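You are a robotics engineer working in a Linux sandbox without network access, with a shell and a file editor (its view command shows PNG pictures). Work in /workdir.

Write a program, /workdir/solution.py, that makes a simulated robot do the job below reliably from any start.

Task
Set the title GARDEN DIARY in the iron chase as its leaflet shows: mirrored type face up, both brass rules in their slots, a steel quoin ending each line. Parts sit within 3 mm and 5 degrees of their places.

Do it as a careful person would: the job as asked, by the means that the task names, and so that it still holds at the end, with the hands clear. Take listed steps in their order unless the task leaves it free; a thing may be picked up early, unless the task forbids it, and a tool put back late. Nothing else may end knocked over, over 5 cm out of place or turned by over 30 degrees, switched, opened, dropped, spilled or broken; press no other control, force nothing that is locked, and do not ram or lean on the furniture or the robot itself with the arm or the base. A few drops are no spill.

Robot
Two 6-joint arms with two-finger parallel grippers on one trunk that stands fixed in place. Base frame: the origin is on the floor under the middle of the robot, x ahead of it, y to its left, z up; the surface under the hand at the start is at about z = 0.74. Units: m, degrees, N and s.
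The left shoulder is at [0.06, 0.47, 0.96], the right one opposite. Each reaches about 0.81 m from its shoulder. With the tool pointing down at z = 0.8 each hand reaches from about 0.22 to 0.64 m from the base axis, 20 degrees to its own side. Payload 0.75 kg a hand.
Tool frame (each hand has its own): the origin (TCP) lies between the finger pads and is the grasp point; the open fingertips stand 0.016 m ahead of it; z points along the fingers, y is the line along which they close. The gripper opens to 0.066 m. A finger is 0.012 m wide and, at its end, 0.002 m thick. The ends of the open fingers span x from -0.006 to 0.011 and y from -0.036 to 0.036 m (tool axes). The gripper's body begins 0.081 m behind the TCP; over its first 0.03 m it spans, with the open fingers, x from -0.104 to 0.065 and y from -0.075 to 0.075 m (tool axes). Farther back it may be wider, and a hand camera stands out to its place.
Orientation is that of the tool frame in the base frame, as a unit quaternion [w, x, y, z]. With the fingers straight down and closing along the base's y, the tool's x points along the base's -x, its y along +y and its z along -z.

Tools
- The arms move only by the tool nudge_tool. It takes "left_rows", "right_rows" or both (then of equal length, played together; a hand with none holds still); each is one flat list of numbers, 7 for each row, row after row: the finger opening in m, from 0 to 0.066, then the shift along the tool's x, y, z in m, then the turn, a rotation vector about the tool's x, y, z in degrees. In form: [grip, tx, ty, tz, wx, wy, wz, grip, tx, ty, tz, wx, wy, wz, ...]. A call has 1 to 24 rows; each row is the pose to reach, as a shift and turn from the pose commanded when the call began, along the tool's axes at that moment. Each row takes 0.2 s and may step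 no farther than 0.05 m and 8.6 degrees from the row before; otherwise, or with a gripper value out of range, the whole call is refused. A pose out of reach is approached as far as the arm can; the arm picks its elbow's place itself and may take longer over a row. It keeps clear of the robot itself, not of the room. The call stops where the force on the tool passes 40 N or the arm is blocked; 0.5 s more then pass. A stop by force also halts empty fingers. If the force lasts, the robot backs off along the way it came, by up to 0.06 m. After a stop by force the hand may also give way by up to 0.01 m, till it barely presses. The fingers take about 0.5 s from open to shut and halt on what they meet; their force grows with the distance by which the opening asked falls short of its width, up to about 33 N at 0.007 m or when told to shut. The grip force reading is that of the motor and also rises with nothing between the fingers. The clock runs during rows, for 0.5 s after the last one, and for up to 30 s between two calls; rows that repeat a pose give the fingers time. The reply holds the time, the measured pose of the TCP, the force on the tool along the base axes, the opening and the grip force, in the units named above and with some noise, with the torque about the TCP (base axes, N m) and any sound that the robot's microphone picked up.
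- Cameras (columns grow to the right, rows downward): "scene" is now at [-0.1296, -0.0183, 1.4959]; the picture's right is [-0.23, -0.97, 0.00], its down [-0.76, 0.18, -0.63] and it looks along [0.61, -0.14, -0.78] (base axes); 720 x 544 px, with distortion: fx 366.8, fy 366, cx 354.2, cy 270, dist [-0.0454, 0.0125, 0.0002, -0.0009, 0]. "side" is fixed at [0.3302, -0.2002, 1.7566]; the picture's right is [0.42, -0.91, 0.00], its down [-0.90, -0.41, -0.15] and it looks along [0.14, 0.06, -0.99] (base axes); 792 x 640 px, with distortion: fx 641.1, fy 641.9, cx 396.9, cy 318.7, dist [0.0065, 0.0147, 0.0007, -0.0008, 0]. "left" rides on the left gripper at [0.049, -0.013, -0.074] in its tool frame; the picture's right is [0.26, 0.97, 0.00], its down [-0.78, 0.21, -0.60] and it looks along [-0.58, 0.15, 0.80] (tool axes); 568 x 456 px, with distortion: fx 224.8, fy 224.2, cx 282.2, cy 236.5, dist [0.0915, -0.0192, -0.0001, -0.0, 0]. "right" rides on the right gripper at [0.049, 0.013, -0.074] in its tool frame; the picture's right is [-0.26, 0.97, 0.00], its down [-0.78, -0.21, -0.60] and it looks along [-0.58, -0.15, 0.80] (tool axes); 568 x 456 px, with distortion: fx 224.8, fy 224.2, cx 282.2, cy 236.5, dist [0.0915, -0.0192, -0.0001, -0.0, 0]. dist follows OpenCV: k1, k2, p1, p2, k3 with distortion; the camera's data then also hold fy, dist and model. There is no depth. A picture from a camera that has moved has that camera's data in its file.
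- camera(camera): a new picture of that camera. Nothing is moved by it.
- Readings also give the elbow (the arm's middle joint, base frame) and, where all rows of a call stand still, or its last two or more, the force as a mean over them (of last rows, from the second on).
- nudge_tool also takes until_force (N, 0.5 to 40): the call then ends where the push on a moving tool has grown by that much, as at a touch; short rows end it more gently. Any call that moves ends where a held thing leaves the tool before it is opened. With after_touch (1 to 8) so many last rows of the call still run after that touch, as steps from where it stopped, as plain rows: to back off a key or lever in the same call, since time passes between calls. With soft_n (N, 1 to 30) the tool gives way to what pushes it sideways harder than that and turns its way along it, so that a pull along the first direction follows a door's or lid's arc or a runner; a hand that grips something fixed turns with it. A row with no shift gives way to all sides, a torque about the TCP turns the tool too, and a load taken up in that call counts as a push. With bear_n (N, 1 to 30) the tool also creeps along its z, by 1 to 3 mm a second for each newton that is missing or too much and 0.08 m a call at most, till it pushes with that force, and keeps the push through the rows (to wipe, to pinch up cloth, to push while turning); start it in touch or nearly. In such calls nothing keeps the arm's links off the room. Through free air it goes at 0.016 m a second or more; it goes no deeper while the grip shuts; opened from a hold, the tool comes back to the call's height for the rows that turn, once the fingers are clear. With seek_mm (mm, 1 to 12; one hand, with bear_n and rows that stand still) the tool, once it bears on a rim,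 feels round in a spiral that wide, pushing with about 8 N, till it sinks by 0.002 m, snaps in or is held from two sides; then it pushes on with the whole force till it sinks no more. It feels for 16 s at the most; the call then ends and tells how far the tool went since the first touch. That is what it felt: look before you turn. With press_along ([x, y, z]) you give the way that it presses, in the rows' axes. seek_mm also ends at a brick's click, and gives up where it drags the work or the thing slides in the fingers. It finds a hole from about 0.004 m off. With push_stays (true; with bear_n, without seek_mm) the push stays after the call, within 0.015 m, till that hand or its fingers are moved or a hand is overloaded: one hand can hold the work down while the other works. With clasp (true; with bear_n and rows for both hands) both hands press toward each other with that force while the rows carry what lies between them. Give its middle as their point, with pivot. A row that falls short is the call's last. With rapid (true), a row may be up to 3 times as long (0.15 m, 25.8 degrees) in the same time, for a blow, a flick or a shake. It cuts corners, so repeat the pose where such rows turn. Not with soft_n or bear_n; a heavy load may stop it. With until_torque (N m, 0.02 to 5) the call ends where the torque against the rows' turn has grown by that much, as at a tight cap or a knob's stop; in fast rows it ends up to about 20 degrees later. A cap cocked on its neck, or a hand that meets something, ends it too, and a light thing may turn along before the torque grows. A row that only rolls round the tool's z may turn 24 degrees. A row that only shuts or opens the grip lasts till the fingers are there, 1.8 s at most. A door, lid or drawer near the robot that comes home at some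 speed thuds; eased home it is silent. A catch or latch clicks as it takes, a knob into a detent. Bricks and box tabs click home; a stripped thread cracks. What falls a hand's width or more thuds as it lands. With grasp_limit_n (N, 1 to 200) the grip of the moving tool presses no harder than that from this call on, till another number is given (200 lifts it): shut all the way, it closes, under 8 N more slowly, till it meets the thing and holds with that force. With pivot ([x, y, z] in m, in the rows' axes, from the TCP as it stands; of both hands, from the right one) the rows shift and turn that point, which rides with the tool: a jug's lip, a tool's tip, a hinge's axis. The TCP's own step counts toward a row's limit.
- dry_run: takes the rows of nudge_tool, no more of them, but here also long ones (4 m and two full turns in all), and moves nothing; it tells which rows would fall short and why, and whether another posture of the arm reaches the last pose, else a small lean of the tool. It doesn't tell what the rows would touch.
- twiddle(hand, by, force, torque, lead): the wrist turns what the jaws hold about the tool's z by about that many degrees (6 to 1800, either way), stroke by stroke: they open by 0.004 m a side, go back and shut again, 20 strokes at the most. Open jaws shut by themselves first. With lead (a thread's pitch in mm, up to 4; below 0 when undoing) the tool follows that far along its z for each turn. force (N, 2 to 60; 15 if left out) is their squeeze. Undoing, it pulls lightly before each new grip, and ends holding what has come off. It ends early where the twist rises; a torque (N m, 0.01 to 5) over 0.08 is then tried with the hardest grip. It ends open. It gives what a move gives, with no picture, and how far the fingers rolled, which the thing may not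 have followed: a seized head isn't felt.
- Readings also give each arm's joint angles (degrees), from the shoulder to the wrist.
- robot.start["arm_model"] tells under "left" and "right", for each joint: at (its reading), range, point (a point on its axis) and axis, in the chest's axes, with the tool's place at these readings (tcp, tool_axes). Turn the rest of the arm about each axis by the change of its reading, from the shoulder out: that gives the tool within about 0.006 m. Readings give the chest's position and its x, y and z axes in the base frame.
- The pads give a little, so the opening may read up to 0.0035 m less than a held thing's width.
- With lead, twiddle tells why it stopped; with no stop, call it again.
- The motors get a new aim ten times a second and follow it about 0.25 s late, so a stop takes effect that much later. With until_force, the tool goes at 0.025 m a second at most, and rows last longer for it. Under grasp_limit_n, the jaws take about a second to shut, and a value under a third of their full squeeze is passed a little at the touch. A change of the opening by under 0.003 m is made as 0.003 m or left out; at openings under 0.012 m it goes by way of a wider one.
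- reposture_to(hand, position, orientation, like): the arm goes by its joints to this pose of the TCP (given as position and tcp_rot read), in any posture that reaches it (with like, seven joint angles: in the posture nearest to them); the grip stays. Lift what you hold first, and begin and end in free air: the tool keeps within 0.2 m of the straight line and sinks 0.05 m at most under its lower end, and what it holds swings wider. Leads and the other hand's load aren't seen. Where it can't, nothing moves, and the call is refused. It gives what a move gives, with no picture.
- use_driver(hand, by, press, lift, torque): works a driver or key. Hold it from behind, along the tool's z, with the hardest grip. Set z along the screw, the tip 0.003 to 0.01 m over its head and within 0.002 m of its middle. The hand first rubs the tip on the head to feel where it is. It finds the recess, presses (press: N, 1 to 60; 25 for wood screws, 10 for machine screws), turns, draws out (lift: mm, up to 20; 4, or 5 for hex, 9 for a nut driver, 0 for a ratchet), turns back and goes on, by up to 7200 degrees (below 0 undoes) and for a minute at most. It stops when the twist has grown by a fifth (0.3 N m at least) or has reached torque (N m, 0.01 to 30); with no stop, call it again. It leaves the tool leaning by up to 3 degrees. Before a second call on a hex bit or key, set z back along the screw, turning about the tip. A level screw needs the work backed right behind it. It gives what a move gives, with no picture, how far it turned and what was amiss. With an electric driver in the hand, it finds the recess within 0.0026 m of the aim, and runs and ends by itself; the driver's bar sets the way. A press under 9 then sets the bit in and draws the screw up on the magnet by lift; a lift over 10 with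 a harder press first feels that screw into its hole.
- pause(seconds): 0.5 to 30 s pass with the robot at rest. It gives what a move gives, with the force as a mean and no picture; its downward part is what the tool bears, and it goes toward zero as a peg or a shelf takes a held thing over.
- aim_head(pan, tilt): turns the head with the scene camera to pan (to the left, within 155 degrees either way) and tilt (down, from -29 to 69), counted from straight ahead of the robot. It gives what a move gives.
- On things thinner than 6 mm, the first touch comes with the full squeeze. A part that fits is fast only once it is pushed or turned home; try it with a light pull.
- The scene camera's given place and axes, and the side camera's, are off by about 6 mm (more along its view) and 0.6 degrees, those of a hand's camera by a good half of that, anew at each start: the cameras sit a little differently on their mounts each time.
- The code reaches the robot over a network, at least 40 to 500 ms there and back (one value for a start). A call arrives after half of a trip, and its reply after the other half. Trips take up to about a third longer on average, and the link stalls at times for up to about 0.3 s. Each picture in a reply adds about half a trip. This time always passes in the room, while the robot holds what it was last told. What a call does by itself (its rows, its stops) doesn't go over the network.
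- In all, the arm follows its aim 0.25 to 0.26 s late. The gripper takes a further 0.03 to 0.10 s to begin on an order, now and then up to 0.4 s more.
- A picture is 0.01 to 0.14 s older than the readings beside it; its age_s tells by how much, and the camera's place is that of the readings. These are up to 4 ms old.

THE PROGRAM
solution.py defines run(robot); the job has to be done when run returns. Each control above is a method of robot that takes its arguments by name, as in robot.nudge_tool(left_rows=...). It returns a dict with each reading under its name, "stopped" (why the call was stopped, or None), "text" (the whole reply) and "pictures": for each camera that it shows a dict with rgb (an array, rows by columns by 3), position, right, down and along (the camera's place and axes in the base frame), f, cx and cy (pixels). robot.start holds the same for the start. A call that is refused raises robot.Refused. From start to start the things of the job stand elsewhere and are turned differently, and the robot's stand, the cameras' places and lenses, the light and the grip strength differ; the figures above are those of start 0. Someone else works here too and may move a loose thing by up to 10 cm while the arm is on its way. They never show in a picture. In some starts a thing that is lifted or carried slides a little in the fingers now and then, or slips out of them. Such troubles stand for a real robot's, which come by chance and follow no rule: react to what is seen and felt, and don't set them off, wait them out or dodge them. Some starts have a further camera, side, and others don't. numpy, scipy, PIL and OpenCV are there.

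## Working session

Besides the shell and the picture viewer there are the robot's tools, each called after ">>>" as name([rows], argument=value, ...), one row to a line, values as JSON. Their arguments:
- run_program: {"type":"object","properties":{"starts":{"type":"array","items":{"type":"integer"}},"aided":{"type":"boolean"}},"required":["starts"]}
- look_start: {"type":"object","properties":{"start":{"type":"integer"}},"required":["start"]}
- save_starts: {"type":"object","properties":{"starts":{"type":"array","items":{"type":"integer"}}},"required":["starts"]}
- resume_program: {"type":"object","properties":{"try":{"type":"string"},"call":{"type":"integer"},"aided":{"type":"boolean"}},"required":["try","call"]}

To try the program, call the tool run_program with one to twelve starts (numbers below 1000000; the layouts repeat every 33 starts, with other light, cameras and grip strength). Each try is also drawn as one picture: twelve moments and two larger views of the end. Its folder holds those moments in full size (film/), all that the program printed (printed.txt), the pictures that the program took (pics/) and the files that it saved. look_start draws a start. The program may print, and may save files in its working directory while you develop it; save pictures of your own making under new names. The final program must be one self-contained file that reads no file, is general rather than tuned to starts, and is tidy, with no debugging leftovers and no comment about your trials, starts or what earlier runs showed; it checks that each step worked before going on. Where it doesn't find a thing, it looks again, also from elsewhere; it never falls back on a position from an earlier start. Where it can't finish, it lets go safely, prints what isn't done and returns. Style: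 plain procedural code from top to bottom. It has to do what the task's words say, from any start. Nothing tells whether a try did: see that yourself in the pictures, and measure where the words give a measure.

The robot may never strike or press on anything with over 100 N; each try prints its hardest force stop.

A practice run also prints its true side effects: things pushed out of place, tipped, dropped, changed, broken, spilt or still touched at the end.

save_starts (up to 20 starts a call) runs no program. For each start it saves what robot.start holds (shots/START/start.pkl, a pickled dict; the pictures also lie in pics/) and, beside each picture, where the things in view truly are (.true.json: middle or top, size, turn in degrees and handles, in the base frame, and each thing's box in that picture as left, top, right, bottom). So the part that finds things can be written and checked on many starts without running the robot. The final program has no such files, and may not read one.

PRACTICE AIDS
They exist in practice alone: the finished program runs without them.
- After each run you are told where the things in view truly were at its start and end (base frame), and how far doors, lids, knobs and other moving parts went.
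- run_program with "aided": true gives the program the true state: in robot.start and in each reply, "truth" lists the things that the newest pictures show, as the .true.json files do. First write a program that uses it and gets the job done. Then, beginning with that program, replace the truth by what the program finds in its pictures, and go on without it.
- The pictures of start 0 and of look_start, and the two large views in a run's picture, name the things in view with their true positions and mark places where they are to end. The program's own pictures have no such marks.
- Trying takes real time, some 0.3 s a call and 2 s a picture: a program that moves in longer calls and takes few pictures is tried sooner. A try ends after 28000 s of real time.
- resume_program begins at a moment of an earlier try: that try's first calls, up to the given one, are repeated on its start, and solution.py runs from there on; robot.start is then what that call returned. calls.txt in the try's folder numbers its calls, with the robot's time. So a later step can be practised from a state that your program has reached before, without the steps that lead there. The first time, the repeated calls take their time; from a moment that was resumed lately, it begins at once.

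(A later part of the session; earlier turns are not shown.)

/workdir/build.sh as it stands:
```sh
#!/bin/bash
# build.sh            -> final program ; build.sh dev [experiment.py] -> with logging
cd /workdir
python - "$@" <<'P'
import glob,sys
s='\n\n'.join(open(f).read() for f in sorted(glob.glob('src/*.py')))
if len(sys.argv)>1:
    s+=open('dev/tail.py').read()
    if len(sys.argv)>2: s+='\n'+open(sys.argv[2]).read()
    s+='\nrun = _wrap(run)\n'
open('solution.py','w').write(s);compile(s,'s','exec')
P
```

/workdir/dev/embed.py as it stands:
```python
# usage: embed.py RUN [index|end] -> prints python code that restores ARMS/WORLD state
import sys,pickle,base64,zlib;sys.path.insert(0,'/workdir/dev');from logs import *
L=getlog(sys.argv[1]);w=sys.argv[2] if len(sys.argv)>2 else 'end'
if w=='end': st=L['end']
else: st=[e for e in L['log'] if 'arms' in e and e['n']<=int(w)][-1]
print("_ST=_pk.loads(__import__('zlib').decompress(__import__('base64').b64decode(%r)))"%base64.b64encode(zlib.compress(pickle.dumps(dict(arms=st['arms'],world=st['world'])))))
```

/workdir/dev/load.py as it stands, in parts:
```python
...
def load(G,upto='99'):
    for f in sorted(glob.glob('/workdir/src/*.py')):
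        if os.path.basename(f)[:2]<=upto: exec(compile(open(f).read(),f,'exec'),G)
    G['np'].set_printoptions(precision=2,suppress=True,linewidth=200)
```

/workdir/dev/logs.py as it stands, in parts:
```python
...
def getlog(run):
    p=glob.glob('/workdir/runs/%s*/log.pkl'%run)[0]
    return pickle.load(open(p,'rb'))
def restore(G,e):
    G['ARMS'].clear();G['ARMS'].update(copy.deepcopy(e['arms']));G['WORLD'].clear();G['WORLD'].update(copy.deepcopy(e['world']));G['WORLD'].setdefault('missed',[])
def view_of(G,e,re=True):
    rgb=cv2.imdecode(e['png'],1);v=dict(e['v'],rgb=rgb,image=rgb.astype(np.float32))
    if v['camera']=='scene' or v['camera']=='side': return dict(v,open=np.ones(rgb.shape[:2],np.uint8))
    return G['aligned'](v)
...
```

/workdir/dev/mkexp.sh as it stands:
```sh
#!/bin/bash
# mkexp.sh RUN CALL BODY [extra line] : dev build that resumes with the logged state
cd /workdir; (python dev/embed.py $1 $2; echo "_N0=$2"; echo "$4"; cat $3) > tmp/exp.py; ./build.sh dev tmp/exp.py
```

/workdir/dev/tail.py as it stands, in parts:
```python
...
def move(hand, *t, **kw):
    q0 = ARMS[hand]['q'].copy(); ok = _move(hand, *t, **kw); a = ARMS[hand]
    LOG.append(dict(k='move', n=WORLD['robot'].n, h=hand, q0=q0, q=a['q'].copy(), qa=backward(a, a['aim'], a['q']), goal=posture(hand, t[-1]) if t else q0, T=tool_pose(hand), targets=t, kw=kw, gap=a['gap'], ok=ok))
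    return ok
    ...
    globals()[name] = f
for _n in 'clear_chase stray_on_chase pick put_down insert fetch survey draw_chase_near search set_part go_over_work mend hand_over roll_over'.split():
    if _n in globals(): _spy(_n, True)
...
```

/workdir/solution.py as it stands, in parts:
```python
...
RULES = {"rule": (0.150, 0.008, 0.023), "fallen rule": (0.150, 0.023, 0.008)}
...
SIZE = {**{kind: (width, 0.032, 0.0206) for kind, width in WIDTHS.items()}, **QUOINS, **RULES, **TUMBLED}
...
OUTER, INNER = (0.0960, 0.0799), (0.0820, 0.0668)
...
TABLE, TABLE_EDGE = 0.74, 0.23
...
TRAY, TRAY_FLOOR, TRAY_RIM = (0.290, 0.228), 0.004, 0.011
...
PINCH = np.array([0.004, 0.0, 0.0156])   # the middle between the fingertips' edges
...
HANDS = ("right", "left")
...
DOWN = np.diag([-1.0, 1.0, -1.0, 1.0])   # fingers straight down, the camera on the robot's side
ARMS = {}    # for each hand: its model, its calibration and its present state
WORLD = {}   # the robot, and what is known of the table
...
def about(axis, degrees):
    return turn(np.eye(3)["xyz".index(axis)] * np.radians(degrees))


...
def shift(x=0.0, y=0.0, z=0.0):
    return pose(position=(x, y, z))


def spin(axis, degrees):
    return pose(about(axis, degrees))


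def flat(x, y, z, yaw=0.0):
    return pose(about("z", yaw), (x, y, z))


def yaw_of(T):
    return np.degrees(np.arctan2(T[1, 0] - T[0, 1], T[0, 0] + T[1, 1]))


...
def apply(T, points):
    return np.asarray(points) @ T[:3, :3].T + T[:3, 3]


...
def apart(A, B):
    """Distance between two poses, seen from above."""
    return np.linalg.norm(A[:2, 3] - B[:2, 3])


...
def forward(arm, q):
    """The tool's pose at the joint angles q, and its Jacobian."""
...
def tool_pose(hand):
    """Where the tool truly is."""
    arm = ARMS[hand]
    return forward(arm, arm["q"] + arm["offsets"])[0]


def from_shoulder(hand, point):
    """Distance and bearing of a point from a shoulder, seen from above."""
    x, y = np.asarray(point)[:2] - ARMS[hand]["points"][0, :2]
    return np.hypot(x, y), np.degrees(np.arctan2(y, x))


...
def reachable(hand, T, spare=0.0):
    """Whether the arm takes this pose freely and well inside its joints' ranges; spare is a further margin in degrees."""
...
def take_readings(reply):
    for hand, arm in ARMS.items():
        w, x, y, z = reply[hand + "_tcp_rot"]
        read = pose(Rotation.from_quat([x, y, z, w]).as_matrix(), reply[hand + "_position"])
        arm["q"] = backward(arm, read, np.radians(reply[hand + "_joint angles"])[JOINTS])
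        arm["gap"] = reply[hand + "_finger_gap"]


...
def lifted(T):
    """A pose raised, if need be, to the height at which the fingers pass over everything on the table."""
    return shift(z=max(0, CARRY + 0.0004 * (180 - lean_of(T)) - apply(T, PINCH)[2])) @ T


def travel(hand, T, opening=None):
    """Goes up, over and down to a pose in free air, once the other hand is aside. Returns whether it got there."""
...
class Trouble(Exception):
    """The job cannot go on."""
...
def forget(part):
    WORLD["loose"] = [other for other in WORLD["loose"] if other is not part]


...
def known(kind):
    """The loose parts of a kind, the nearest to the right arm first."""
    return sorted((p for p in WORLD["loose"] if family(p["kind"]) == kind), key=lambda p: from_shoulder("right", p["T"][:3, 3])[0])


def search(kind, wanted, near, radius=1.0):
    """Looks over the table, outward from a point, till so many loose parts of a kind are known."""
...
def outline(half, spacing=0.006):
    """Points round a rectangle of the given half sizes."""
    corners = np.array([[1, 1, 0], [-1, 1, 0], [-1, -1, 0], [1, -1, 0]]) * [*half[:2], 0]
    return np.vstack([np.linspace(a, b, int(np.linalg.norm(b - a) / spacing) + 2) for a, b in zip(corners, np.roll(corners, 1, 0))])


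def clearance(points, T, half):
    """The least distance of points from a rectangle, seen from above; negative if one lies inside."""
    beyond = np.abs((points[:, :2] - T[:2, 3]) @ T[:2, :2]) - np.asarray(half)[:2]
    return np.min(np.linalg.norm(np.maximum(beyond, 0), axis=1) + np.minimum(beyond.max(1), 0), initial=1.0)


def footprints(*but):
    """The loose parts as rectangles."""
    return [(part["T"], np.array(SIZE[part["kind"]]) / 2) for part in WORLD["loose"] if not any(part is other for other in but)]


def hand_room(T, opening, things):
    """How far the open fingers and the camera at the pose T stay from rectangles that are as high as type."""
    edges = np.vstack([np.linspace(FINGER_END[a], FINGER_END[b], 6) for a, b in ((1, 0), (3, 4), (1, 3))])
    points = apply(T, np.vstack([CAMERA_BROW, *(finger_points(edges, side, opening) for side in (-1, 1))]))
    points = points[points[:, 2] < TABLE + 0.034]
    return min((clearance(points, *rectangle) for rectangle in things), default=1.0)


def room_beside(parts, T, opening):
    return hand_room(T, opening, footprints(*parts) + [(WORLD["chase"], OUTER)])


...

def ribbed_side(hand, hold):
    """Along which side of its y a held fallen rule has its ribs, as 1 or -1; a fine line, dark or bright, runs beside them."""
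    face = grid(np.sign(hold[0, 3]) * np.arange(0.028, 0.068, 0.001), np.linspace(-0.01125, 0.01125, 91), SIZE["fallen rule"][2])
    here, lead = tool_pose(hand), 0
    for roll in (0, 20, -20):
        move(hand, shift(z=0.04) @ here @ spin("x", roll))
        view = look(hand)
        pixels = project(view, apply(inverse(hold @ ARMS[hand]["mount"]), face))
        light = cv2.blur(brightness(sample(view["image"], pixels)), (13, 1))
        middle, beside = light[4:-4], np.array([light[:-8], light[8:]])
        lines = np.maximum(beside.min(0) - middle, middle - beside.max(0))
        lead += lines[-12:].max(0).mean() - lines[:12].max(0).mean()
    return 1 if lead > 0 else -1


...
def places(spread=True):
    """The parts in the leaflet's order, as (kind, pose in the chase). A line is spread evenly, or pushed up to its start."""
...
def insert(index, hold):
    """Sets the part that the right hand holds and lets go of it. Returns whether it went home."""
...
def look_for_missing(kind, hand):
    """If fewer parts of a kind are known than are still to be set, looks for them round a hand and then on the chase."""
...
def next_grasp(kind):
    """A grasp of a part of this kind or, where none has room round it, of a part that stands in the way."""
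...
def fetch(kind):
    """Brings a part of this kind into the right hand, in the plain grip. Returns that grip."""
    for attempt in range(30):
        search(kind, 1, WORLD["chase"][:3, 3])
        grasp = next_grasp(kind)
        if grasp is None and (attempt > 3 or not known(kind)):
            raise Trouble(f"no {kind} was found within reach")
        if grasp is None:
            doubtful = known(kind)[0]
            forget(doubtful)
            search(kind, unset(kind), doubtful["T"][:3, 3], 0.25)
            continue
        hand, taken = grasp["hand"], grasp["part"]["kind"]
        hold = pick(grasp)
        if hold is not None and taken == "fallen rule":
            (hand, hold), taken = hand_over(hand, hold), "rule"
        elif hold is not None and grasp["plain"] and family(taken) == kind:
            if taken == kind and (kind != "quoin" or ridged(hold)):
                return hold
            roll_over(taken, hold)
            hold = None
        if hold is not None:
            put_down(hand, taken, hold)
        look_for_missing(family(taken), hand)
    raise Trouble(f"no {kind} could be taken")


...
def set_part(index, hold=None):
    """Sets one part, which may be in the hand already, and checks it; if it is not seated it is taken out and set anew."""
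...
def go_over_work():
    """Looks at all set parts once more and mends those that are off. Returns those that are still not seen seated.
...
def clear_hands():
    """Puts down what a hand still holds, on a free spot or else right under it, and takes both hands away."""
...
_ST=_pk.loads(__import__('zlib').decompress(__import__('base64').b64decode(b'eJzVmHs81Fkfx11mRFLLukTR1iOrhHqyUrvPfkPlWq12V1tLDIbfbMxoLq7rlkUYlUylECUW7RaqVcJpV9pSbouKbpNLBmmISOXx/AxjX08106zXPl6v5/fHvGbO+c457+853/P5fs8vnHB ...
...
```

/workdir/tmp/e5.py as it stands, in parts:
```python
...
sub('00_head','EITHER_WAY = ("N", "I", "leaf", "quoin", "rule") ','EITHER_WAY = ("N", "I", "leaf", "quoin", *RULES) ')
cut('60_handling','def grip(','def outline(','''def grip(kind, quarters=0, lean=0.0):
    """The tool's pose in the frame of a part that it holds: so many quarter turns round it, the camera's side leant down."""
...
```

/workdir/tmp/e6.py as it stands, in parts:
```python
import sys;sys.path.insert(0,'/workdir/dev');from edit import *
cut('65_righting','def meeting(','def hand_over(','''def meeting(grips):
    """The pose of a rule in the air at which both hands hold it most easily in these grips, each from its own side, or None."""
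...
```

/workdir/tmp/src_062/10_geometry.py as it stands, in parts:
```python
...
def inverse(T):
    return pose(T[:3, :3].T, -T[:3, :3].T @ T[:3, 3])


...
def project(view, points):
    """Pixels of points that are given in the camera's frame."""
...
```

```bash
cd /workdir && export OPENBLAS_NUM_THREADS=1 && cp -r src tmp/src_067pre && python - <<'P'
import sys;sys.path.insert(0,'dev');from edit import *
sub('60_handling','''def hand_room(T, opening, things):
    """How far the open fingers and the camera at the pose T stay from rectangles that are as high as type."""''','''def rims():
    """The trays' rims as rectangles."""
    x, y = np.array(TRAY) / 2
    sides = ((shift(x - 0.0025), (0.0025, y)), (shift(0, y - 0.0025), (x, 0.0025)))
    return [(tray @ spin("z", half) @ T, size) for tray in WORLD["trays"].values() for half in (0, 180) for T, size in sides]


def hand_room(T, opening, things, height=0.034):
    """How far the open fingers and the camera at the pose T stay from rectangles of a height, which is that of type if none is given."""''')
sub('60_handling','points[:, 2] < TABLE + 0.034]','points[:, 2] < TABLE + height]')
sub('60_handling','''    return hand_room(T, opening, footprints(*parts) + [(WORLD["chase"], OUTER)])''','''    return min(hand_room(T, opening, footprints(*parts) + [(WORLD["chase"], OUTER)]), hand_room(T, opening, rims(), TRAY_RIM))''')
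sub('65_righting','''def ribbed_side(hand, hold):''','''def slide_rule(T, aside):
    """Draws a rule that lies flat at the pose T so far along its y, with the shut fingertips pressed on its middle."""
    way = aside * T[:3, 1]
    for lean, hand, yaw in itertools.product((0, 10, 20, 30, 40), HANDS, (0, 180, 90, -90)):
        touch = T @ flat(0, 0, SIZE["fallen rule"][2], yaw) @ DOWN @ spin("y", -lean) @ shift(*-PINCH)
        if all(reachable(hand, U) for U in (lifted(touch), touch, shift(*way) @ touch)) and travel(hand, shift(z=0.015) @ touch, 0):
            pressed = shift(z=-0.015) @ touch
            move(hand, pressed, shift(*way) @ pressed, stride=0.003, dwell=1)
            move(hand, lifted(tool_pose(hand)), stride=0.01)
            return


def make_room(part):
    """Slides a fallen rule away from what lies too close beside it for the fingers."""
    things, rim = footprints(part) + rims() + [(WORLD["chase"], OUTER)], outline(np.array(SIZE[part["kind"]]) / 2, 0.002)
    slide_rule(part["T"], max((0.02, -0.02), key=lambda y: min(clearance(apply(part["T"] @ shift(0, y), rim), *thing) for thing in things)))


def ribbed_side(hand, hold):''')
sub('90_run','''    for attempt in range(30):
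        search(kind, 1, WORLD["chase"][:3, 3])
        grasp = next_grasp(kind)
        if grasp is None and (attempt > 3 or not known(kind)):
            raise Trouble(f"no {kind} was found within reach")
        if grasp is None:
            doubtful = known(kind)[0]
            forget(doubtful)
''','''    baffled = 0
    for _ in range(30):
        search(kind, 1, WORLD["chase"][:3, 3])
        grasp = next_grasp(kind)
        if grasp is None and (baffled > 3 or not known(kind)):
            raise Trouble(f"no {kind} was found within reach")
        if grasp is None:
            doubtful, baffled = known(kind)[0], baffled + 1
            if doubtful["kind"] == "fallen rule":
                make_room(doubtful)
            forget(doubtful)
''')
P
sed -i "s/'clear_chase stray_on_chase pick/'slide_rule clear_chase stray_on_chase pick/" dev/tail.py
cat > tmp/rim_body.py <<'P'
def run(robot):
    ARMS.update(_ST['arms']); WORLD.update(_ST['world']); WORLD.update(robot=robot)
    take_readings(robot.start)
    for h, a in ARMS.items():
        a['aim'] = forward(a, a['q'])[0]; a['opening'] = a['gap']; a['load'] = None
    WORLD['chase'] = flat(.422, -.172, TABLE + .002, 9)
    WORLD['set'] = {i: places(spread=False)[i][1] for i in range(14)}
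    WORLD['loose'] = [p for p in WORLD['loose'] if p['kind'] not in RULES]
    WORLD['working'] = 'left'
    print([(p['kind'], p['T'][:2, 3]) for p in WORLD['loose']], tool_pose('left')[:3, 3], ARMS['left']['gap'])
    try:
        look_for_missing('rule', 'left')
        print([(p['kind'], p['T'][:2, 3]) for p in WORLD['loose']])
        set_part(14)
    except Trouble as t: print('TROUBLE', t)
    clear_hands()
P
dev/mkexp.sh 064_start458 359 tmp/rim_body.py; sed -i 's/^_N0=359/_N0=355/' solution.py; sed -n 345,362p runs/062_start458/calls.txt | cut -c1-200
```

```text
345 784.5 s camera
346 788.3 s nudge_tool
347 791.1 s nudge_tool
348 791.3 s camera
349 792.8 s nudge_tool
350 795.0 s nudge_tool
351 797.1 s nudge_tool
352 798.3 s nudge_tool
353 800.8 s nudge_tool
354 803.1 s nudge_tool
355 803.5 s camera
356 807.5 s nudge_tool
357 807.8 s camera
358 809.2 s nudge_tool
359 811.4 s nudge_tool
360 817.2 s nudge_tool
361 818.3 s nudge_tool
362 820.6 s nudge_tool
```

>>> resume_program(try="062_start458", call=355)

```text
start 458: the program ran to its end; ended at 956 s after 63 calls; force stops 0; side effects: none; picture: runs/067_start458/film.png
truly, at the start (base frame, m): iron chase middle [0.464, -0.147, 0.748], turned 11.0 degrees; letter g type middle [0.4, 0.114, 0.756], turned -102.0 degrees; letter a type middle [0.466, -0.32, 0.756], turned -95.0 degrees; letter r type middle [0.46, 0.052, 0.756], turned -104.0 degrees; letter d type middle [0.535, -0.373, 0.756], turned -84.0 degrees; letter e type middle [0.339, 0.177, 0.756], turned -94.0 degrees; letter n type middle [0.399, -0.375, 0.756], turned -90.0 degrees; leaf ornament middle [0.399, -0.429, 0.756], turned -96.0 degrees; letter d type middle [0.325, 0.07, 0.756], turned -98.0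 degrees; letter i type middle [0.534, -0.319, 0.756], turned -85.0 degrees; letter a type middle [0.407, 0.168, 0.756], turned -96.0 degrees; letter r type middle [0.467, -0.428, 0.756], turned -91.0 degrees; letter y type middle [0.332, 0.123, 0.756], turned -98.0 degrees; leaf ornament middle [0.467, -0.374, 0.756], turned -91.0 degrees; brass rule middle [0.49, -0.478, 0.756], turned 1.0 degrees; steel quoin middle [0.392, 0.061, 0.755], turned -102.0 degrees
truly, at the end (base frame, m): iron chase middle [0.421, -0.172, 0.748], turned 9.0 degrees; letter g type middle [0.486, -0.134, 0.758], turned 9.0 degrees; letter a type middle [0.46, -0.138, 0.758], turned 9.0 degrees; letter r type middle [0.417, -0.2, 0.758], turned 9.0 degrees; letter d type middle [0.415, -0.145, 0.758], turned 9.0 degrees; letter e type middle [0.395, -0.149, 0.758], turned 9.0 degrees; letter n type middle [0.373, -0.152, 0.758], turned 9.0 degrees; leaf ornament middle [0.498, -0.188, 0.758], turned 9.0 degrees; letter d type middle [0.478, -0.191, 0.758], turned 9.0 degrees; letter i type middle [0.46, -0.194, 0.758], turned 9.0 degrees; letter a type middle [0.44, -0.197, 0.758], turned 9.0 degrees; letter r type middle [0.437, -0.142, 0.758], turned 9.0 degrees; letter y type middle [0.396, -0.204, 0.758], turned 9.0 degrees; leaf ornament middle [0.377, -0.207, 0.758], turned 9.0 degrees; brass rule middle [0.412, -0.11, 0.758], turned -171.0 degrees; steel quoin middle [0.393, 0.06, 0.755], turned -102.0 degrees
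[('quoin', array([0.4 , 0.06])), ('quoin', array([ 0.4 , -0.32])), ('quoin', array([ 0.43, -0.23]))] [0.47 0.19 0.89] 0.0657
[('quoin', array([0.4 , 0.06])), ('quoin', array([ 0.4 , -0.32])), ('quoin', array([ 0.43, -0.23])), ('fallen rule', array([0.44, 0.23]))]
calls 418 pics 11 real 121 cpu 11
```

```bash
cd /workdir && export OPENBLAS_NUM_THREADS=1 && python dev/sum.py 067; python dev/tr.py 067_start458 355 385 m | cut -c1-200; ls runs/067_start458/pics; cat dev/pics.py
```

```text
067_start458 359 search rule 2v; 364 search rule 1v; 369 search rule 1v; 388 hand_over right
355 > search rule 1
356   mv l 5 [502 173 869] err [1.6 0.3 5.1] [ 0.  -0.6 -0.2] gap 65.7
357 VIEW left
358   mv l 5 [484 219 869] err [2.5 1.2 3.5] [-0.4 -0.5  0.2] gap 65.7
359 VIEW left
359 < search None
359 > set_part 14
359 > fetch rule
359 > search rule 1
359 < search None
359 > slide_rule (441.2,233.3,744.0|-7.0 ln0.0) -0.02
360   mv l 5 [441 233 767] err [ 1.7 -1.5 -0.4] [-0.2 -0.2 -0.2] gap 0.0
361   mv l 2 [439 213 737] err [13.5 10.  18.1] [-0.3 -1.3  1. ] gap 0.0
362   mv l 1 [452 223 809] err [-2.6 -1.2  1.3] [-0.  -0.1  0.2] gap 0.0
362 < slide_rule None
362 > search rule 1
363   mv l 5 [474 221 869] err [-0.3  2.1 -1. ] [0.2 0.2 0.3] gap 65.9
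364 VIEW left
364 < search None
364 > search rule 1
364 < search None
364 > slide_rule (448.1,225.3,744.0|-6.4 ln0.0) -0.02
365   mv l 5 [448 225 767] err [-1.4 -2.   2.2] [-0.1  0.   0.1] gap 0.0
366   mv l 2 [446 205 737] err [16.   8.4 18.1] [-0.4 -1.8  0.7] gap 0.0
367   mv l 1 [462 214 809] err [ 0.5 -1.2 -0.1] [-0.  -0.  -0.4] gap 0.0
367 < slide_rule None
367 > search rule 1
368   mv l 5 [481 212 869] err [ 1.5 -0.5 -0.8] [ 0.1 -0.2 -0.2] gap 65.9
369 VIEW left
369 < search None
369 > search rule 1
369 < search None
369 > pick left fallen rule(463.5,212.8,744.0|-5.8 ln0.0) ln0
370   mv l 5 [423 217 815] err [0.6 0.2 0.4] [-0.2 -0.  -0.1] gap 41.0
371 VIEW left
372   mv l 1 [448 214 772] err [-0.3  1.8  1. ] [-0.1 -0.1  0.2] gap 41.0
373   mv l 7 [448 214 748] err [-1.   0.3 -0.3] [ 0.1 -0.  -0.2] gap 41.0
373 < settle True
374   mv l 0 [448 214 747] err [0. 0. 0.] [0. 0. 0.] gap 22.8
374 < pick (-13.0,0.0,16.3|0.0 ln180.0)
374 > hand_over left (-13.0,0.0,16.3|0.0 ln180.0)
375   mv l 1 [448 214 808] err [-1.7  1.  -2.6] [0.1 0.2 0.1] gap 22.8
376   mv l 1 [446 215 846] err [-2.4  1.6 -1.4] [ 0.2  0.2 -0. ] gap 22.8
377 VIEW left
378   mv l 1 [445 210 847] err [ 0.4  2.6 -2.7] [0.5 0.3 0.1] gap 22.8
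379 VIEW left
380   mv l 1 [446 221 847] err [-0.9 -1.7 -1.4] [-0.1  0.3  0.2] gap 22.8
381 VIEW left
381 < ribbed_side 1
383   mv l 5 [480 -54 876] err [-1.6  1.2 -7.3] [ 0.7  0.1 -0.1] gap 22.8
384   mv r 5 [441 -98 902] err [-0.4  0.7  3.8] [-0.2 -0.8  0.3] gap 33.8
385   mv r 1 [446 -60 869] err [ 2.2 -1.3  1.6] [-0.1 -0.4 -0. ] gap 33.8
398_left.json
398_left.png
400_left.json
400_left.png
402_left.json
402_left.png
408_left.json
408_left.png
413_left.json
413_left.png
415_left.json
415_left.png
421_left.json
421_left.png
423_left.json
423_left.png
425_left.json
425_left.png
442_right.json
442_right.png
448_right.json
448_right.png
462_right.json
462_right.png
# pics.py RUN n1,n2,... [scale] [cols] : sheet of logged views (by call number)
import sys;sys.path.insert(0,'/workdir/dev');from logs import *
L=getlog(sys.argv[1]);ns=[int(x) for x in sys.argv[2].split(',')];f=float(sys.argv[3]) if len(sys.argv)>3 else 1;cols=int(sys.argv[4]) if len(sys.argv)>4 else min(3,len(ns))
V={e['n']:e for e in L['log'] if e['k']=='view'};ims=[]
for n in ns:
    im=cv2.resize(cv2.imdecode(V[n]['png'],1)[:,:,::-1],(int(568*f),int(456*f)),interpolation=cv2.INTER_CUBIC);cv2.putText(im,str(n),(5,20),0,.6,(0,255,0),2);ims.append(im)
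while len(ims)%cols: ims.append(ims[0]*0)
cv2.imwrite('/workdir/tmp/a.png',np.vstack([np.hstack(ims[k:k+cols]) for k in range(0,len(ims),cols)]))
```

```bash
cd /workdir && export OPENBLAS_NUM_THREADS=1 && python - <<'P'
import sys;sys.path.insert(0,'dev');from edit import *
cut('65_righting','def slide_rule(','def make_room(','''def slide_rule(T, aside):
    """Draws a rule that lies flat at the pose T so far along its y, with the shut fingertips pressed on its middle.

    The soft arm presses straight down when it aims a little toward its shoulder, and has to be led against the friction."""
    for lean, hand, yaw in itertools.product((0, 10, 20, 30, 40), HANDS, (0, 180, 90, -90)):
        touch = T @ flat(0, 0, SIZE["fallen rule"][2], yaw) @ DOWN @ spin("y", -lean) @ shift(*-PINCH)
        goal = shift(*aside * T[:3, 1]) @ touch
        if all(reachable(hand, U) for U in (lifted(touch), touch, goal)) and travel(hand, shift(z=0.015) @ touch, 0):
            press, lead = about("z", from_shoulder(hand, T[:3, 3])[1]) @ (-0.01, 0, -0.015), np.zeros(3)
            move(hand, touch, stride=0.005)
            for _ in range(3):
                move(hand, shift(*press) @ tool_pose(hand), shift(*press + lead) @ goal, stride=0.003, dwell=1)
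                lead[:2] += (goal - tool_pose(hand))[:2, 3]
                if apart(goal, tool_pose(hand)) < 0.004:
                    break
            move(hand, lifted(tool_pose(hand)), stride=0.01)
            return


''')
P
cat > tmp/rim_body.py <<'P'
def run(robot):
    ARMS.update(_ST['arms']); WORLD.update(_ST['world']); WORLD.update(robot=robot)
    take_readings(robot.start)
    for h, a in ARMS.items():
        a['aim'] = forward(a, a['q'])[0]; a['opening'] = a['gap']; a['load'] = None
    WORLD['chase'] = flat(.422, -.172, TABLE + .002, 9)
    WORLD['set'] = {i: places(spread=False)[i][1] for i in range(14)}
    WORLD['loose'] = [p for p in WORLD['loose'] if p['kind'] not in RULES]
    WORLD['working'] = 'left'
    def show():
        print([(p['kind'], p['T'][:2, 3] * 1000, round(yaw_of(p['T']), 1)) for p in known('rule')])
    try:
        look_for_missing('rule', 'left'); show()
        for aside in (-0.02, -0.02, 0.02, 0.02):
            p = known('rule')[0]; s = np.sign(p['T'][1, 1]); slide_rule(p['T'], aside * s); forget(p); search('rule', 1, p['T'][:3, 3], .25); show()
        for index in (14, 15, 16): set_part(index)
        print(go_over_work())
    except Trouble as t: print('TROUBLE', t)
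    clear_hands()
P
dev/mkexp.sh 064_start458 359 tmp/rim_body.py; sed -i 's/^_N0=359/_N0=355/' solution.py
```

```text
(no output)
```

>>> resume_program(try="062_start458", call=355)

```text
start 458: the program ran to its end; ended at 1433 s after 288 calls; force stops 0; side effects: none; picture: runs/068_start458/film.png
truly, at the start (base frame, m): iron chase middle [0.464, -0.147, 0.748], turned 11.0 degrees; letter g type middle [0.4, 0.114, 0.756], turned -102.0 degrees; letter a type middle [0.466, -0.32, 0.756], turned -95.0 degrees; letter r type middle [0.46, 0.052, 0.756], turned -104.0 degrees; letter d type middle [0.535, -0.373, 0.756], turned -84.0 degrees; letter e type middle [0.339, 0.177, 0.756], turned -94.0 degrees; letter n type middle [0.399, -0.375, 0.756], turned -90.0 degrees; leaf ornament middle [0.399, -0.429, 0.756], turned -96.0 degrees; letter d type middle [0.325, 0.07, 0.756], turned -98.0 degrees; letter i type middle [0.534, -0.319, 0.756], turned -85.0 degrees; letter a type middle [0.407, 0.168, 0.756], turned -96.0 degrees; letter r type middle [0.467, -0.428, 0.756], turned -91.0 degrees; letter y type middle [0.332, 0.123, 0.756], turned -98.0 degrees; leaf ornament middle [0.467, -0.374, 0.756], turned -91.0 degrees; brass rule middle [0.49, -0.478, 0.756], turned 1.0 degrees; steel quoin middle [0.392, 0.061, 0.755], turned -102.0 degrees
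truly, at the end (base frame, m): iron chase middle [0.422, -0.172, 0.748], turned 9.0 degrees; letter g type middle [0.486, -0.134, 0.758], turned 9.0 degrees; letter a type middle [0.461, -0.138, 0.758], turned 9.0 degrees; letter r type middle [0.418, -0.2, 0.758], turned 9.0 degrees; letter d type middle [0.416, -0.145, 0.758], turned 9.0 degrees; letter e type middle [0.395, -0.149, 0.758], turned 9.0 degrees; letter n type middle [0.373, -0.152, 0.758], turned 9.0 degrees; leaf ornament middle [0.499, -0.187, 0.758], turned 9.0 degrees; letter d type middle [0.479, -0.191, 0.758], turned 9.0 degrees; letter i type middle [0.461, -0.194, 0.758], turned 9.0 degrees; letter a type middle [0.441, -0.197, 0.758], turned 9.0 degrees; letter r type middle [0.437, -0.142, 0.758], turned 9.0 degrees; letter y type middle [0.397, -0.204, 0.758], turned 9.0 degrees; leaf ornament middle [0.375, -0.208, 0.758], turned 9.0 degrees; brass rule middle [0.412, -0.11, 0.758], turned -171.0 degrees; steel quoin middle [0.349, -0.156, 0.757], turned 9.0 degrees
[('fallen rule', array([440.97, 233.46]), np.float64(-7.0))]
[('fallen rule', array([434.2 , 207.67]), np.float64(-6.8))]
[('fallen rule', array([430.35, 181.92]), np.float64(-5.2))]
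[('fallen rule', array([429.24, 203.59]), np.float64(-3.5))]
[('fallen rule', array([429.62, 228.47]), np.float64(-4.6))]
STOPPED 492 stopped in row 3 (right hand): the held thing left the tool; the commanded pose is now the measured one
[]
calls 643 pics 70 real 483 cpu 55
```

```bash
cd /workdir && export OPENBLAS_NUM_THREADS=1; python dev/sum.py 068; python dev/tr.py 068_start458 355 440 m | grep -v "search\|VIEW" | cut -c1-160 | head -90; python tmp/ri.py 068
```

```text
068_start458 359 search rule 2v; 372 search rule 3v; 388 search rule 4v; 396 search rule 1v; 404 search rule 1v; 411 search rule 1v; 418 nopick fallen rule; 425 nopick fallen rule; 431 nopick fallen rule; 439 search rule 1v; 458 hand_over right; 484 seat14 None; 492 STOP(the held thing left th); 492 roll_over; 496 nopick quoin; 533 nopick quoin; 537 nopick quoin; 541 nopick quoin; 549 search quoin 3v; 573 roll_over; 631 mend12; 638 mend5
356   mv l 5 [502 173 869] err [ 1.9 -0.   5.5] [-0.1 -0.6  0. ] gap 65.7
358   mv l 5 [484 219 869] err [2.9 1.  3.8] [-0.4 -0.5  0. ] gap 65.7
359 > slide_rule (441.0,233.5,744.0|-7.0 ln0.0) -0.02
360   mv l 5 [441 233 767] err [ 1.7 -0.8 -1.1] [-0.1 -0.2 -0.2] gap 0.0
361   mv l 1 [441 233 752] err [ 0.1 -0.1  2.9] [-0.  -0.3  0.4] gap 0.0
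362   mv l 2 [430 219 737] err [14.   9.1 17.8] [-0.5 -1.5  1.1] gap 0.0
363   mv l 2 [425 204 737] err [20.8 15.  17.9] [-0.3 -1.8  2.1] gap 0.0
364   mv l 2 [418 198 737] err [20.2  9.  18.3] [-0.8 -2.6  1.7] gap 0.0
365   mv l 1 [438 207 809] err [-1.7 -2.3 -0.3] [-0.   0.1 -0.3] gap 0.0
365 < slide_rule None
366   mv l 5 [474 221 869] err [0.8 1.  0.8] [0.1 0.3 0. ] gap 65.9
368   mv l 5 [454 266 869] err [-0.3 -1.1  0.6] [-0.3 -0.4  0.3] gap 65.9
371   mv l 5 [428 201 869] err [-0.3  0.2 -0.4] [ 0.1  0.2 -0. ] gap 65.9
372 > slide_rule (434.2,207.7,744.0|-6.8 ln0.0) -0.02
374   mv l 5 [434 208 767] err [ 1.2  2.6 -0.1] [-0.2 -0.1  0.3] gap 0.0
375   mv l 1 [434 208 752] err [0.8 0.9 3.2] [ 0.2 -0.2 -0.2] gap 0.0
376   mv l 2 [424 194 737] err [15.   6.6 18. ] [-0.3 -1.7  1. ] gap 0.0
377   mv l 2 [417 181 737] err [20.5 11.7 18.1] [-0.5 -2.2  1.5] gap 0.0
378   mv l 2 [412 176 737] err [21.7  8.2 18.1] [-0.6 -2.4  1.5] gap 0.0
379   mv l 1 [434 184 809] err [-2.6 -1.4 -0.6] [ 0.2  0.3 -0.3] gap 0.0
379 < slide_rule None
380   mv l 5 [466 193 869] err [-3.1 -1.7 -2.2] [ 0.3  0.2 -0.1] gap 65.9
382   mv l 5 [449 240 869] err [0.9 0.4 2.5] [-0.2 -0.2 -0. ] gap 65.9
385   mv l 5 [420 176 869] err [-1.1 -0.1 -0.2] [ 0.1  0.3 -0. ] gap 65.9
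387   mv l 5 [409 130 869] err [-1.8 -0.6 -1. ] [ 0.3  0.3 -0. ] gap 65.9
388 > slide_rule (430.3,181.9,744.0|-5.2 ln0.0) 0.02
389   mv l 5 [430 182 767] err [ 3.2  1.6 -0. ] [-0. -0.  0.] gap 0.0
390   mv l 1 [430 182 752] err [ 1.1 -1.7  3.1] [-0.1 -0.3  0.2] gap 0.0
391   mv l 2 [424 208 737] err [  5.7 -17.8  18.3] [-2.1 -2.5 -1. ] gap 0.0
392   mv l 2 [427 219 737] err [  3.7 -22.8  18.2] [-2.1 -2.5 -1.3] gap 0.0
393   mv l 2 [429 224 737] err [  2.4 -26.5  18.2] [-2.2 -2.7 -1.8] gap 0.0
394   mv l 1 [431 198 809] err [ 1.9  0.6 -0.2] [ 0.2 -0.4 -0.1] gap 0.0
394 < slide_rule None
395   mv l 5 [462 166 869] err [-2.5 -2.4  0.1] [ 0.   0.1 -0.3] gap 65.7
396 > slide_rule (429.2,203.6,744.0|-3.5 ln0.0) 0.02
397   mv l 5 [429 204 767] err [0.5 0.  0. ] [-0.3 -0.4  0.4] gap 0.0
398   mv l 1 [429 204 752] err [ 2.  -0.6  3.2] [-0.3 -0.5 -0.3] gap 0.0
399   mv l 2 [422 229 737] err [  7.8 -18.5  18.2] [-2.2 -2.8 -1.1] gap 0.0
400   mv l 2 [423 241 737] err [  7.1 -22.8  18.3] [-1.9 -2.6 -1.9] gap 0.0
401   mv l 2 [424 246 737] err [  7.  -22.9  18. ] [-1.8 -2.5 -1.9] gap 0.0
402   mv l 1 [431 223 809] err [1.1 2.2 0.3] [ 0.3 -0.2 -0.2] gap 0.0
402 < slide_rule None
403   mv l 5 [461 189 869] err [-1.2 -1.4 -1.4] [ 0.2  0.1 -0.8] gap 65.9
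404 > set_part 14
404 > fetch rule
404 > slide_rule (429.6,228.5,744.0|-4.6 ln0.0) 0.02
405   mv l 5 [430 228 767] err [1.2 2.1 0.1] [-0.  -0.2  0.8] gap 0.0
406   mv l 1 [430 228 752] err [ 2.4 -1.6  3. ] [-0.  -0.2 -0.3] gap 0.0
407   mv l 2 [423 254 737] err [  8.3 -21.6  18.1] [-1.9 -2.5 -1.4] gap 0.0
408   mv l 2 [424 270 737] err [  5.3 -21.9  18. ] [-1.7 -2.4 -1.9] gap 0.0
409   mv l 1 [429 248 809] err [1.9 2.8 1.3] [ 0.3  0.  -0.3] gap 0.0
409 < slide_rule None
410   mv l 5 [462 215 869] err [ 1.2 -1.4  0. ] [ 0.2  0.3 -0.3] gap 65.9
411 > pick left fallen rule(427.6,239.4,744.0|-6.2 ln0.0) ln0
412   mv l 5 [387 244 815] err [-3.5  1.4  0.8] [-0.  -0.3  0.2] gap 41.0
414   mv l 1 [413 242 773] err [ 2.4  2.1 -0.8] [ 0.1 -0.1 -0.1] gap 41.0
415   mv l 7 [413 242 749] err [ 1.  -0.7 -1.7] [-0.2  0.1 -0.2] gap 41.0
416   mv l 7 [413 242 749] err [ 0.5 -0.9 -0.7] [ 0.4  0.  -0.3] gap 41.0
416 < settle True
417   mv l 0 [414 241 748] err [0. 0. 0.] [0. 0. 0.] gap 27.7
418   mv l 0 [414 240 748] err [0. 0. 0.] [0. 0. 0.] gap 40.9
418 < pick None
418 > pick left fallen rule(428.8,239.9,747.9|-7.6 ln0.5) ln1
419   mv l 5 [388 245 819] err [ 3.5 -2.7 -2.2] [-0.3 -0.5  0.1] gap 40.9
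421   mv l 1 [413 239 773] err [0.6 0.5 1.5] [ 0.2  0.1 -0.1] gap 40.9
422   mv l 7 [413 239 749] err [-0.1  1.6  3.5] [-0.2  0.1 -0.3] gap 40.9
423   mv l 7 [413 239 749] err [-1.4  0.7  0.5] [ 0.1 -0.1  0.2] gap 40.9
423 < settle True
424   mv l 0 [412 240 749] err [0. 0. 0.] [0. 0. 0.] gap 27.7
425   mv l 0 [412 239 749] err [0. 0. 0.] [0. 0. 0.] gap 40.9
425 < pick None
425 > pick left fallen rule(428.8,237.0,747.8|-7.4 ln0.6) ln1
426   mv l 5 [388 242 819] err [ 1.2 -3.5 -0.7] [-0.   0.   0.6] gap 40.9
428   mv l 1 [413 237 773] err [ 4.3  2.1 -1.4] [ 0.1  0.  -0.5] gap 40.9
429   mv l 7 [413 237 749] err [-0.9  0.4  0.6] [ 0.   0.3 -0.4] gap 40.9
429 < settle True
430   mv l 0 [412 238 749] err [0. 0. 0.] [0. 0. 0.] gap 27.7
431   mv l 0 [412 238 749] err [0. 0. 0.] [0. 0. 0.] gap 40.9
431 < pick None
431 > slide_rule (428.7,235.0,747.7|-7.3 ln0.3) 0.02
432   mv l 5 [429 235 771] err [-1.8  3.4 -2.7] [ 0.2  0.4 -0.2] gap 28.1
433   mv l 1 [429 235 756] err [ 1.5 -0.7 -0.5] [-0.1 -0.3 -0.1] gap 27.7
434   mv l 2 [423 260 741] err [  1.6 -10.2   7.6] [-0.9 -1.3 -0.8] gap 27.7
435   mv l 2 [430 265 741] err [ -4.2 -14.5   6.5] [-0.7 -0.6 -1.2] gap 27.7
436   mv l 2 [436 269 741] err [ -2.4 -13.2   6.2] [-0.9 -0.8 -1.7] gap 27.9
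437   mv l 1 [433 256 808] err [-1.9  4.4 -3.9] [0.7 0.4 0.1] gap 29.6
437 < slide_rule None
438   mv l 5 [461 222 869] err [ 0.8 -0.5  2.4] [ 0.4 -0.  -0.2] gap 65.7
439 > pick left fallen rule(446.4,251.4,744.0|-6.1 ln0.0) ln0
440   mv l 5 [406 256 815] err [ 0.9 -0.6 -2. ] [-0.3 -0.2  0.7] gap 40.7
068 458 yaw   9 [14@480 u0.1 z-6.4 p0.1 r45] None seen u0.4 z-2.5 p0.1;
```

View /workdir/runs/068_start458/film.png

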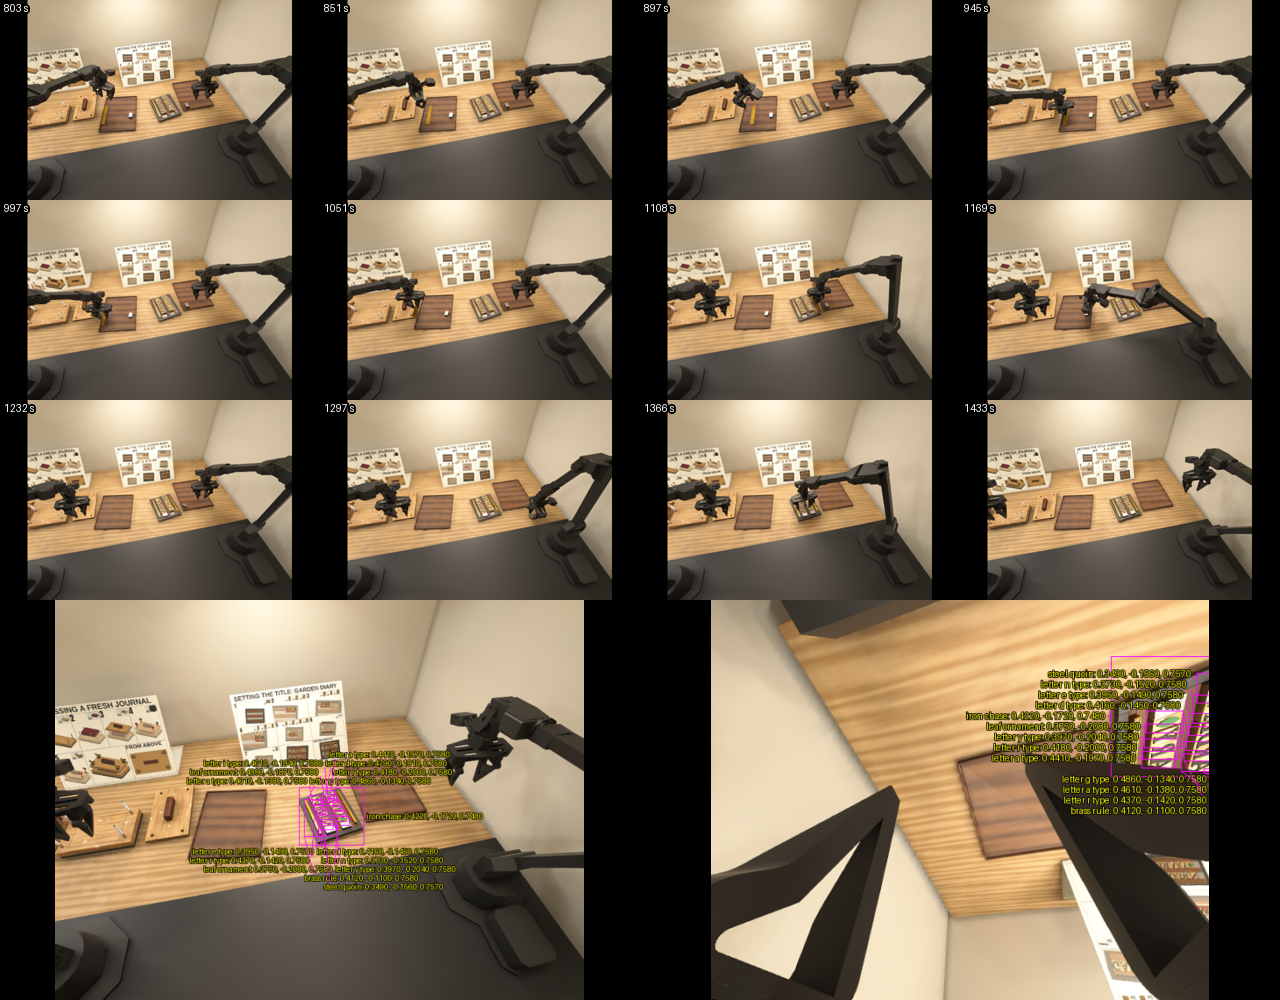

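```bash
cd /workdir && export OPENBLAS_NUM_THREADS=1 && cat > tmp/to.py <<'P'
import sys;sys.path.insert(0,'/workdir/dev');from load import *;load(globals(),'99');from logs import *
L=getlog(sys.argv[1])['log'];ns=[int(x) for x in sys.argv[2].split(',')];ims=[]
for e in L:
    if e['k']=='view' and e['n'] in ns:
        restore(globals(),e);v=view_of(globals(),e);im=v['rgb'][...,::-1].copy()
        for T,h in rims():
            for p in project(v,apply(inverse(v['T'])@T@shift(z=TRAY_RIM),outline(h,0.006))): cv2.circle(im,tuple(int(x) for x in p),0,(0,255,0),-1)
        cv2.putText(im,str(e['n']),(5,20),0,.6,(0,255,0),2);ims.append(im)
print({h:(T[:2,3],yaw_of(T)) for h,T in WORLD['trays'].items()})
cv2.imwrite('tmp/a.png',np.hstack(ims))
P
python tmp/to.py 068_start458 359,387,404; python tmp/to.py 068_start458 359,388,404
```

```text
{'right': (array([ 0.5, -0.4]), np.float64(0.4116339011980982)), 'left': (array([0.44, 0.14]), np.float64(172.9139794021468))}
{'right': (array([ 0.5, -0.4]), np.float64(0.4116339011980982)), 'left': (array([0.44, 0.14]), np.float64(172.9139794021468))}
```

View /workdir/tmp/a.png

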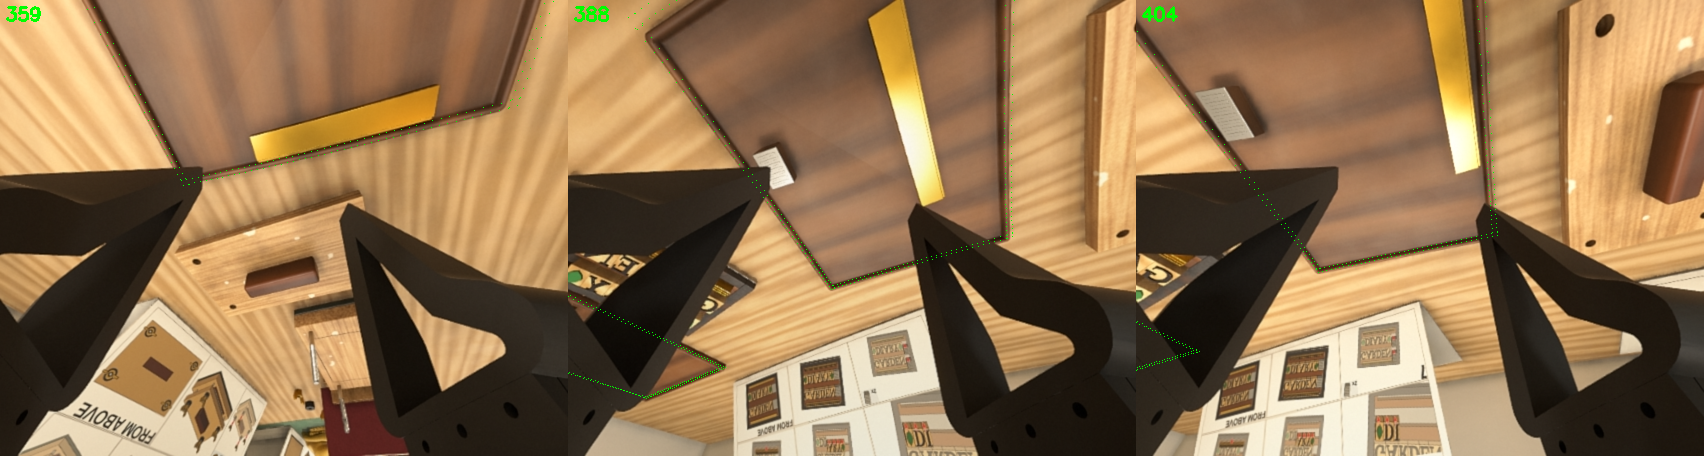

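```bash
cd /workdir && export OPENBLAS_NUM_THREADS=1 && cat > tmp/mr.py <<'P'
import sys;sys.path.insert(0,'/workdir/dev');from load import *;load(globals(),'99');from logs import *
np.set_printoptions(precision=4,suppress=True)
L=getlog('068_start458')['log']
for e in L:
    if e['k']=='in' and e['name']=='slide_rule' and e['n']>400:
        restore(globals(),e);print(e['n'],[(p['kind'],p['T'][:2,3]) for p in WORLD['loose']])
        part=known('rule')[0]
        things, rim = footprints(part) + rims() + [(WORLD["chase"], OUTER)], outline(np.array(SIZE[part["kind"]]) / 2, 0.002)
        for y in (.02,-.02): print(y,np.array([clearance(apply(part["T"] @ shift(0, y), rim), *thing) for thing in things]))
P
python tmp/mr.py
```

```text
404 [('quoin', array([ 0.4019, -0.3201])), ('quoin', array([ 0.4279, -0.2302])), ('quoin', array([0.4898, 0.1997])), ('quoin', array([0.3948, 0.0623])), ('quoin', array([0.4861, 0.1757])), ('fallen rule', array([0.4296, 0.2285])), ('quoin', array([0.4863, 0.2205]))]
0.02 [ 0.5439  0.4506  0.0208  0.1641  0.0452  0.0008  0.5305  0.5131  0.5239  0.7361  0.0444  0.2026  0.0848 -0.0024  0.309 ]
-0.02 [ 0.5039  0.4106 -0.0038  0.1241  0.0052 -0.0059  0.493   0.4733  0.4839  0.6963  0.046   0.1626  0.0831  0.0259  0.2691]
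431 [('quoin', array([ 0.4019, -0.3201])), ('quoin', array([ 0.4279, -0.2302])), ('quoin', array([0.4898, 0.1997])), ('quoin', array([0.3948, 0.0623])), ('quoin', array([0.4861, 0.1757])), ('quoin', array([0.4832, 0.2304])), ('fallen rule', array([0.4287, 0.235 ]))]
0.02 [ 0.5482  0.4542  0.0246  0.172   0.0486 -0.005   0.5335  0.516   0.5308  0.739   0.044   0.2118  0.086  -0.0022  0.3119]
-0.02 [ 0.5082  0.4142 -0.0068  0.132   0.0086 -0.0001  0.4968  0.4764  0.4908  0.6994  0.0438  0.1718  0.0861  0.0225  0.2722]
```

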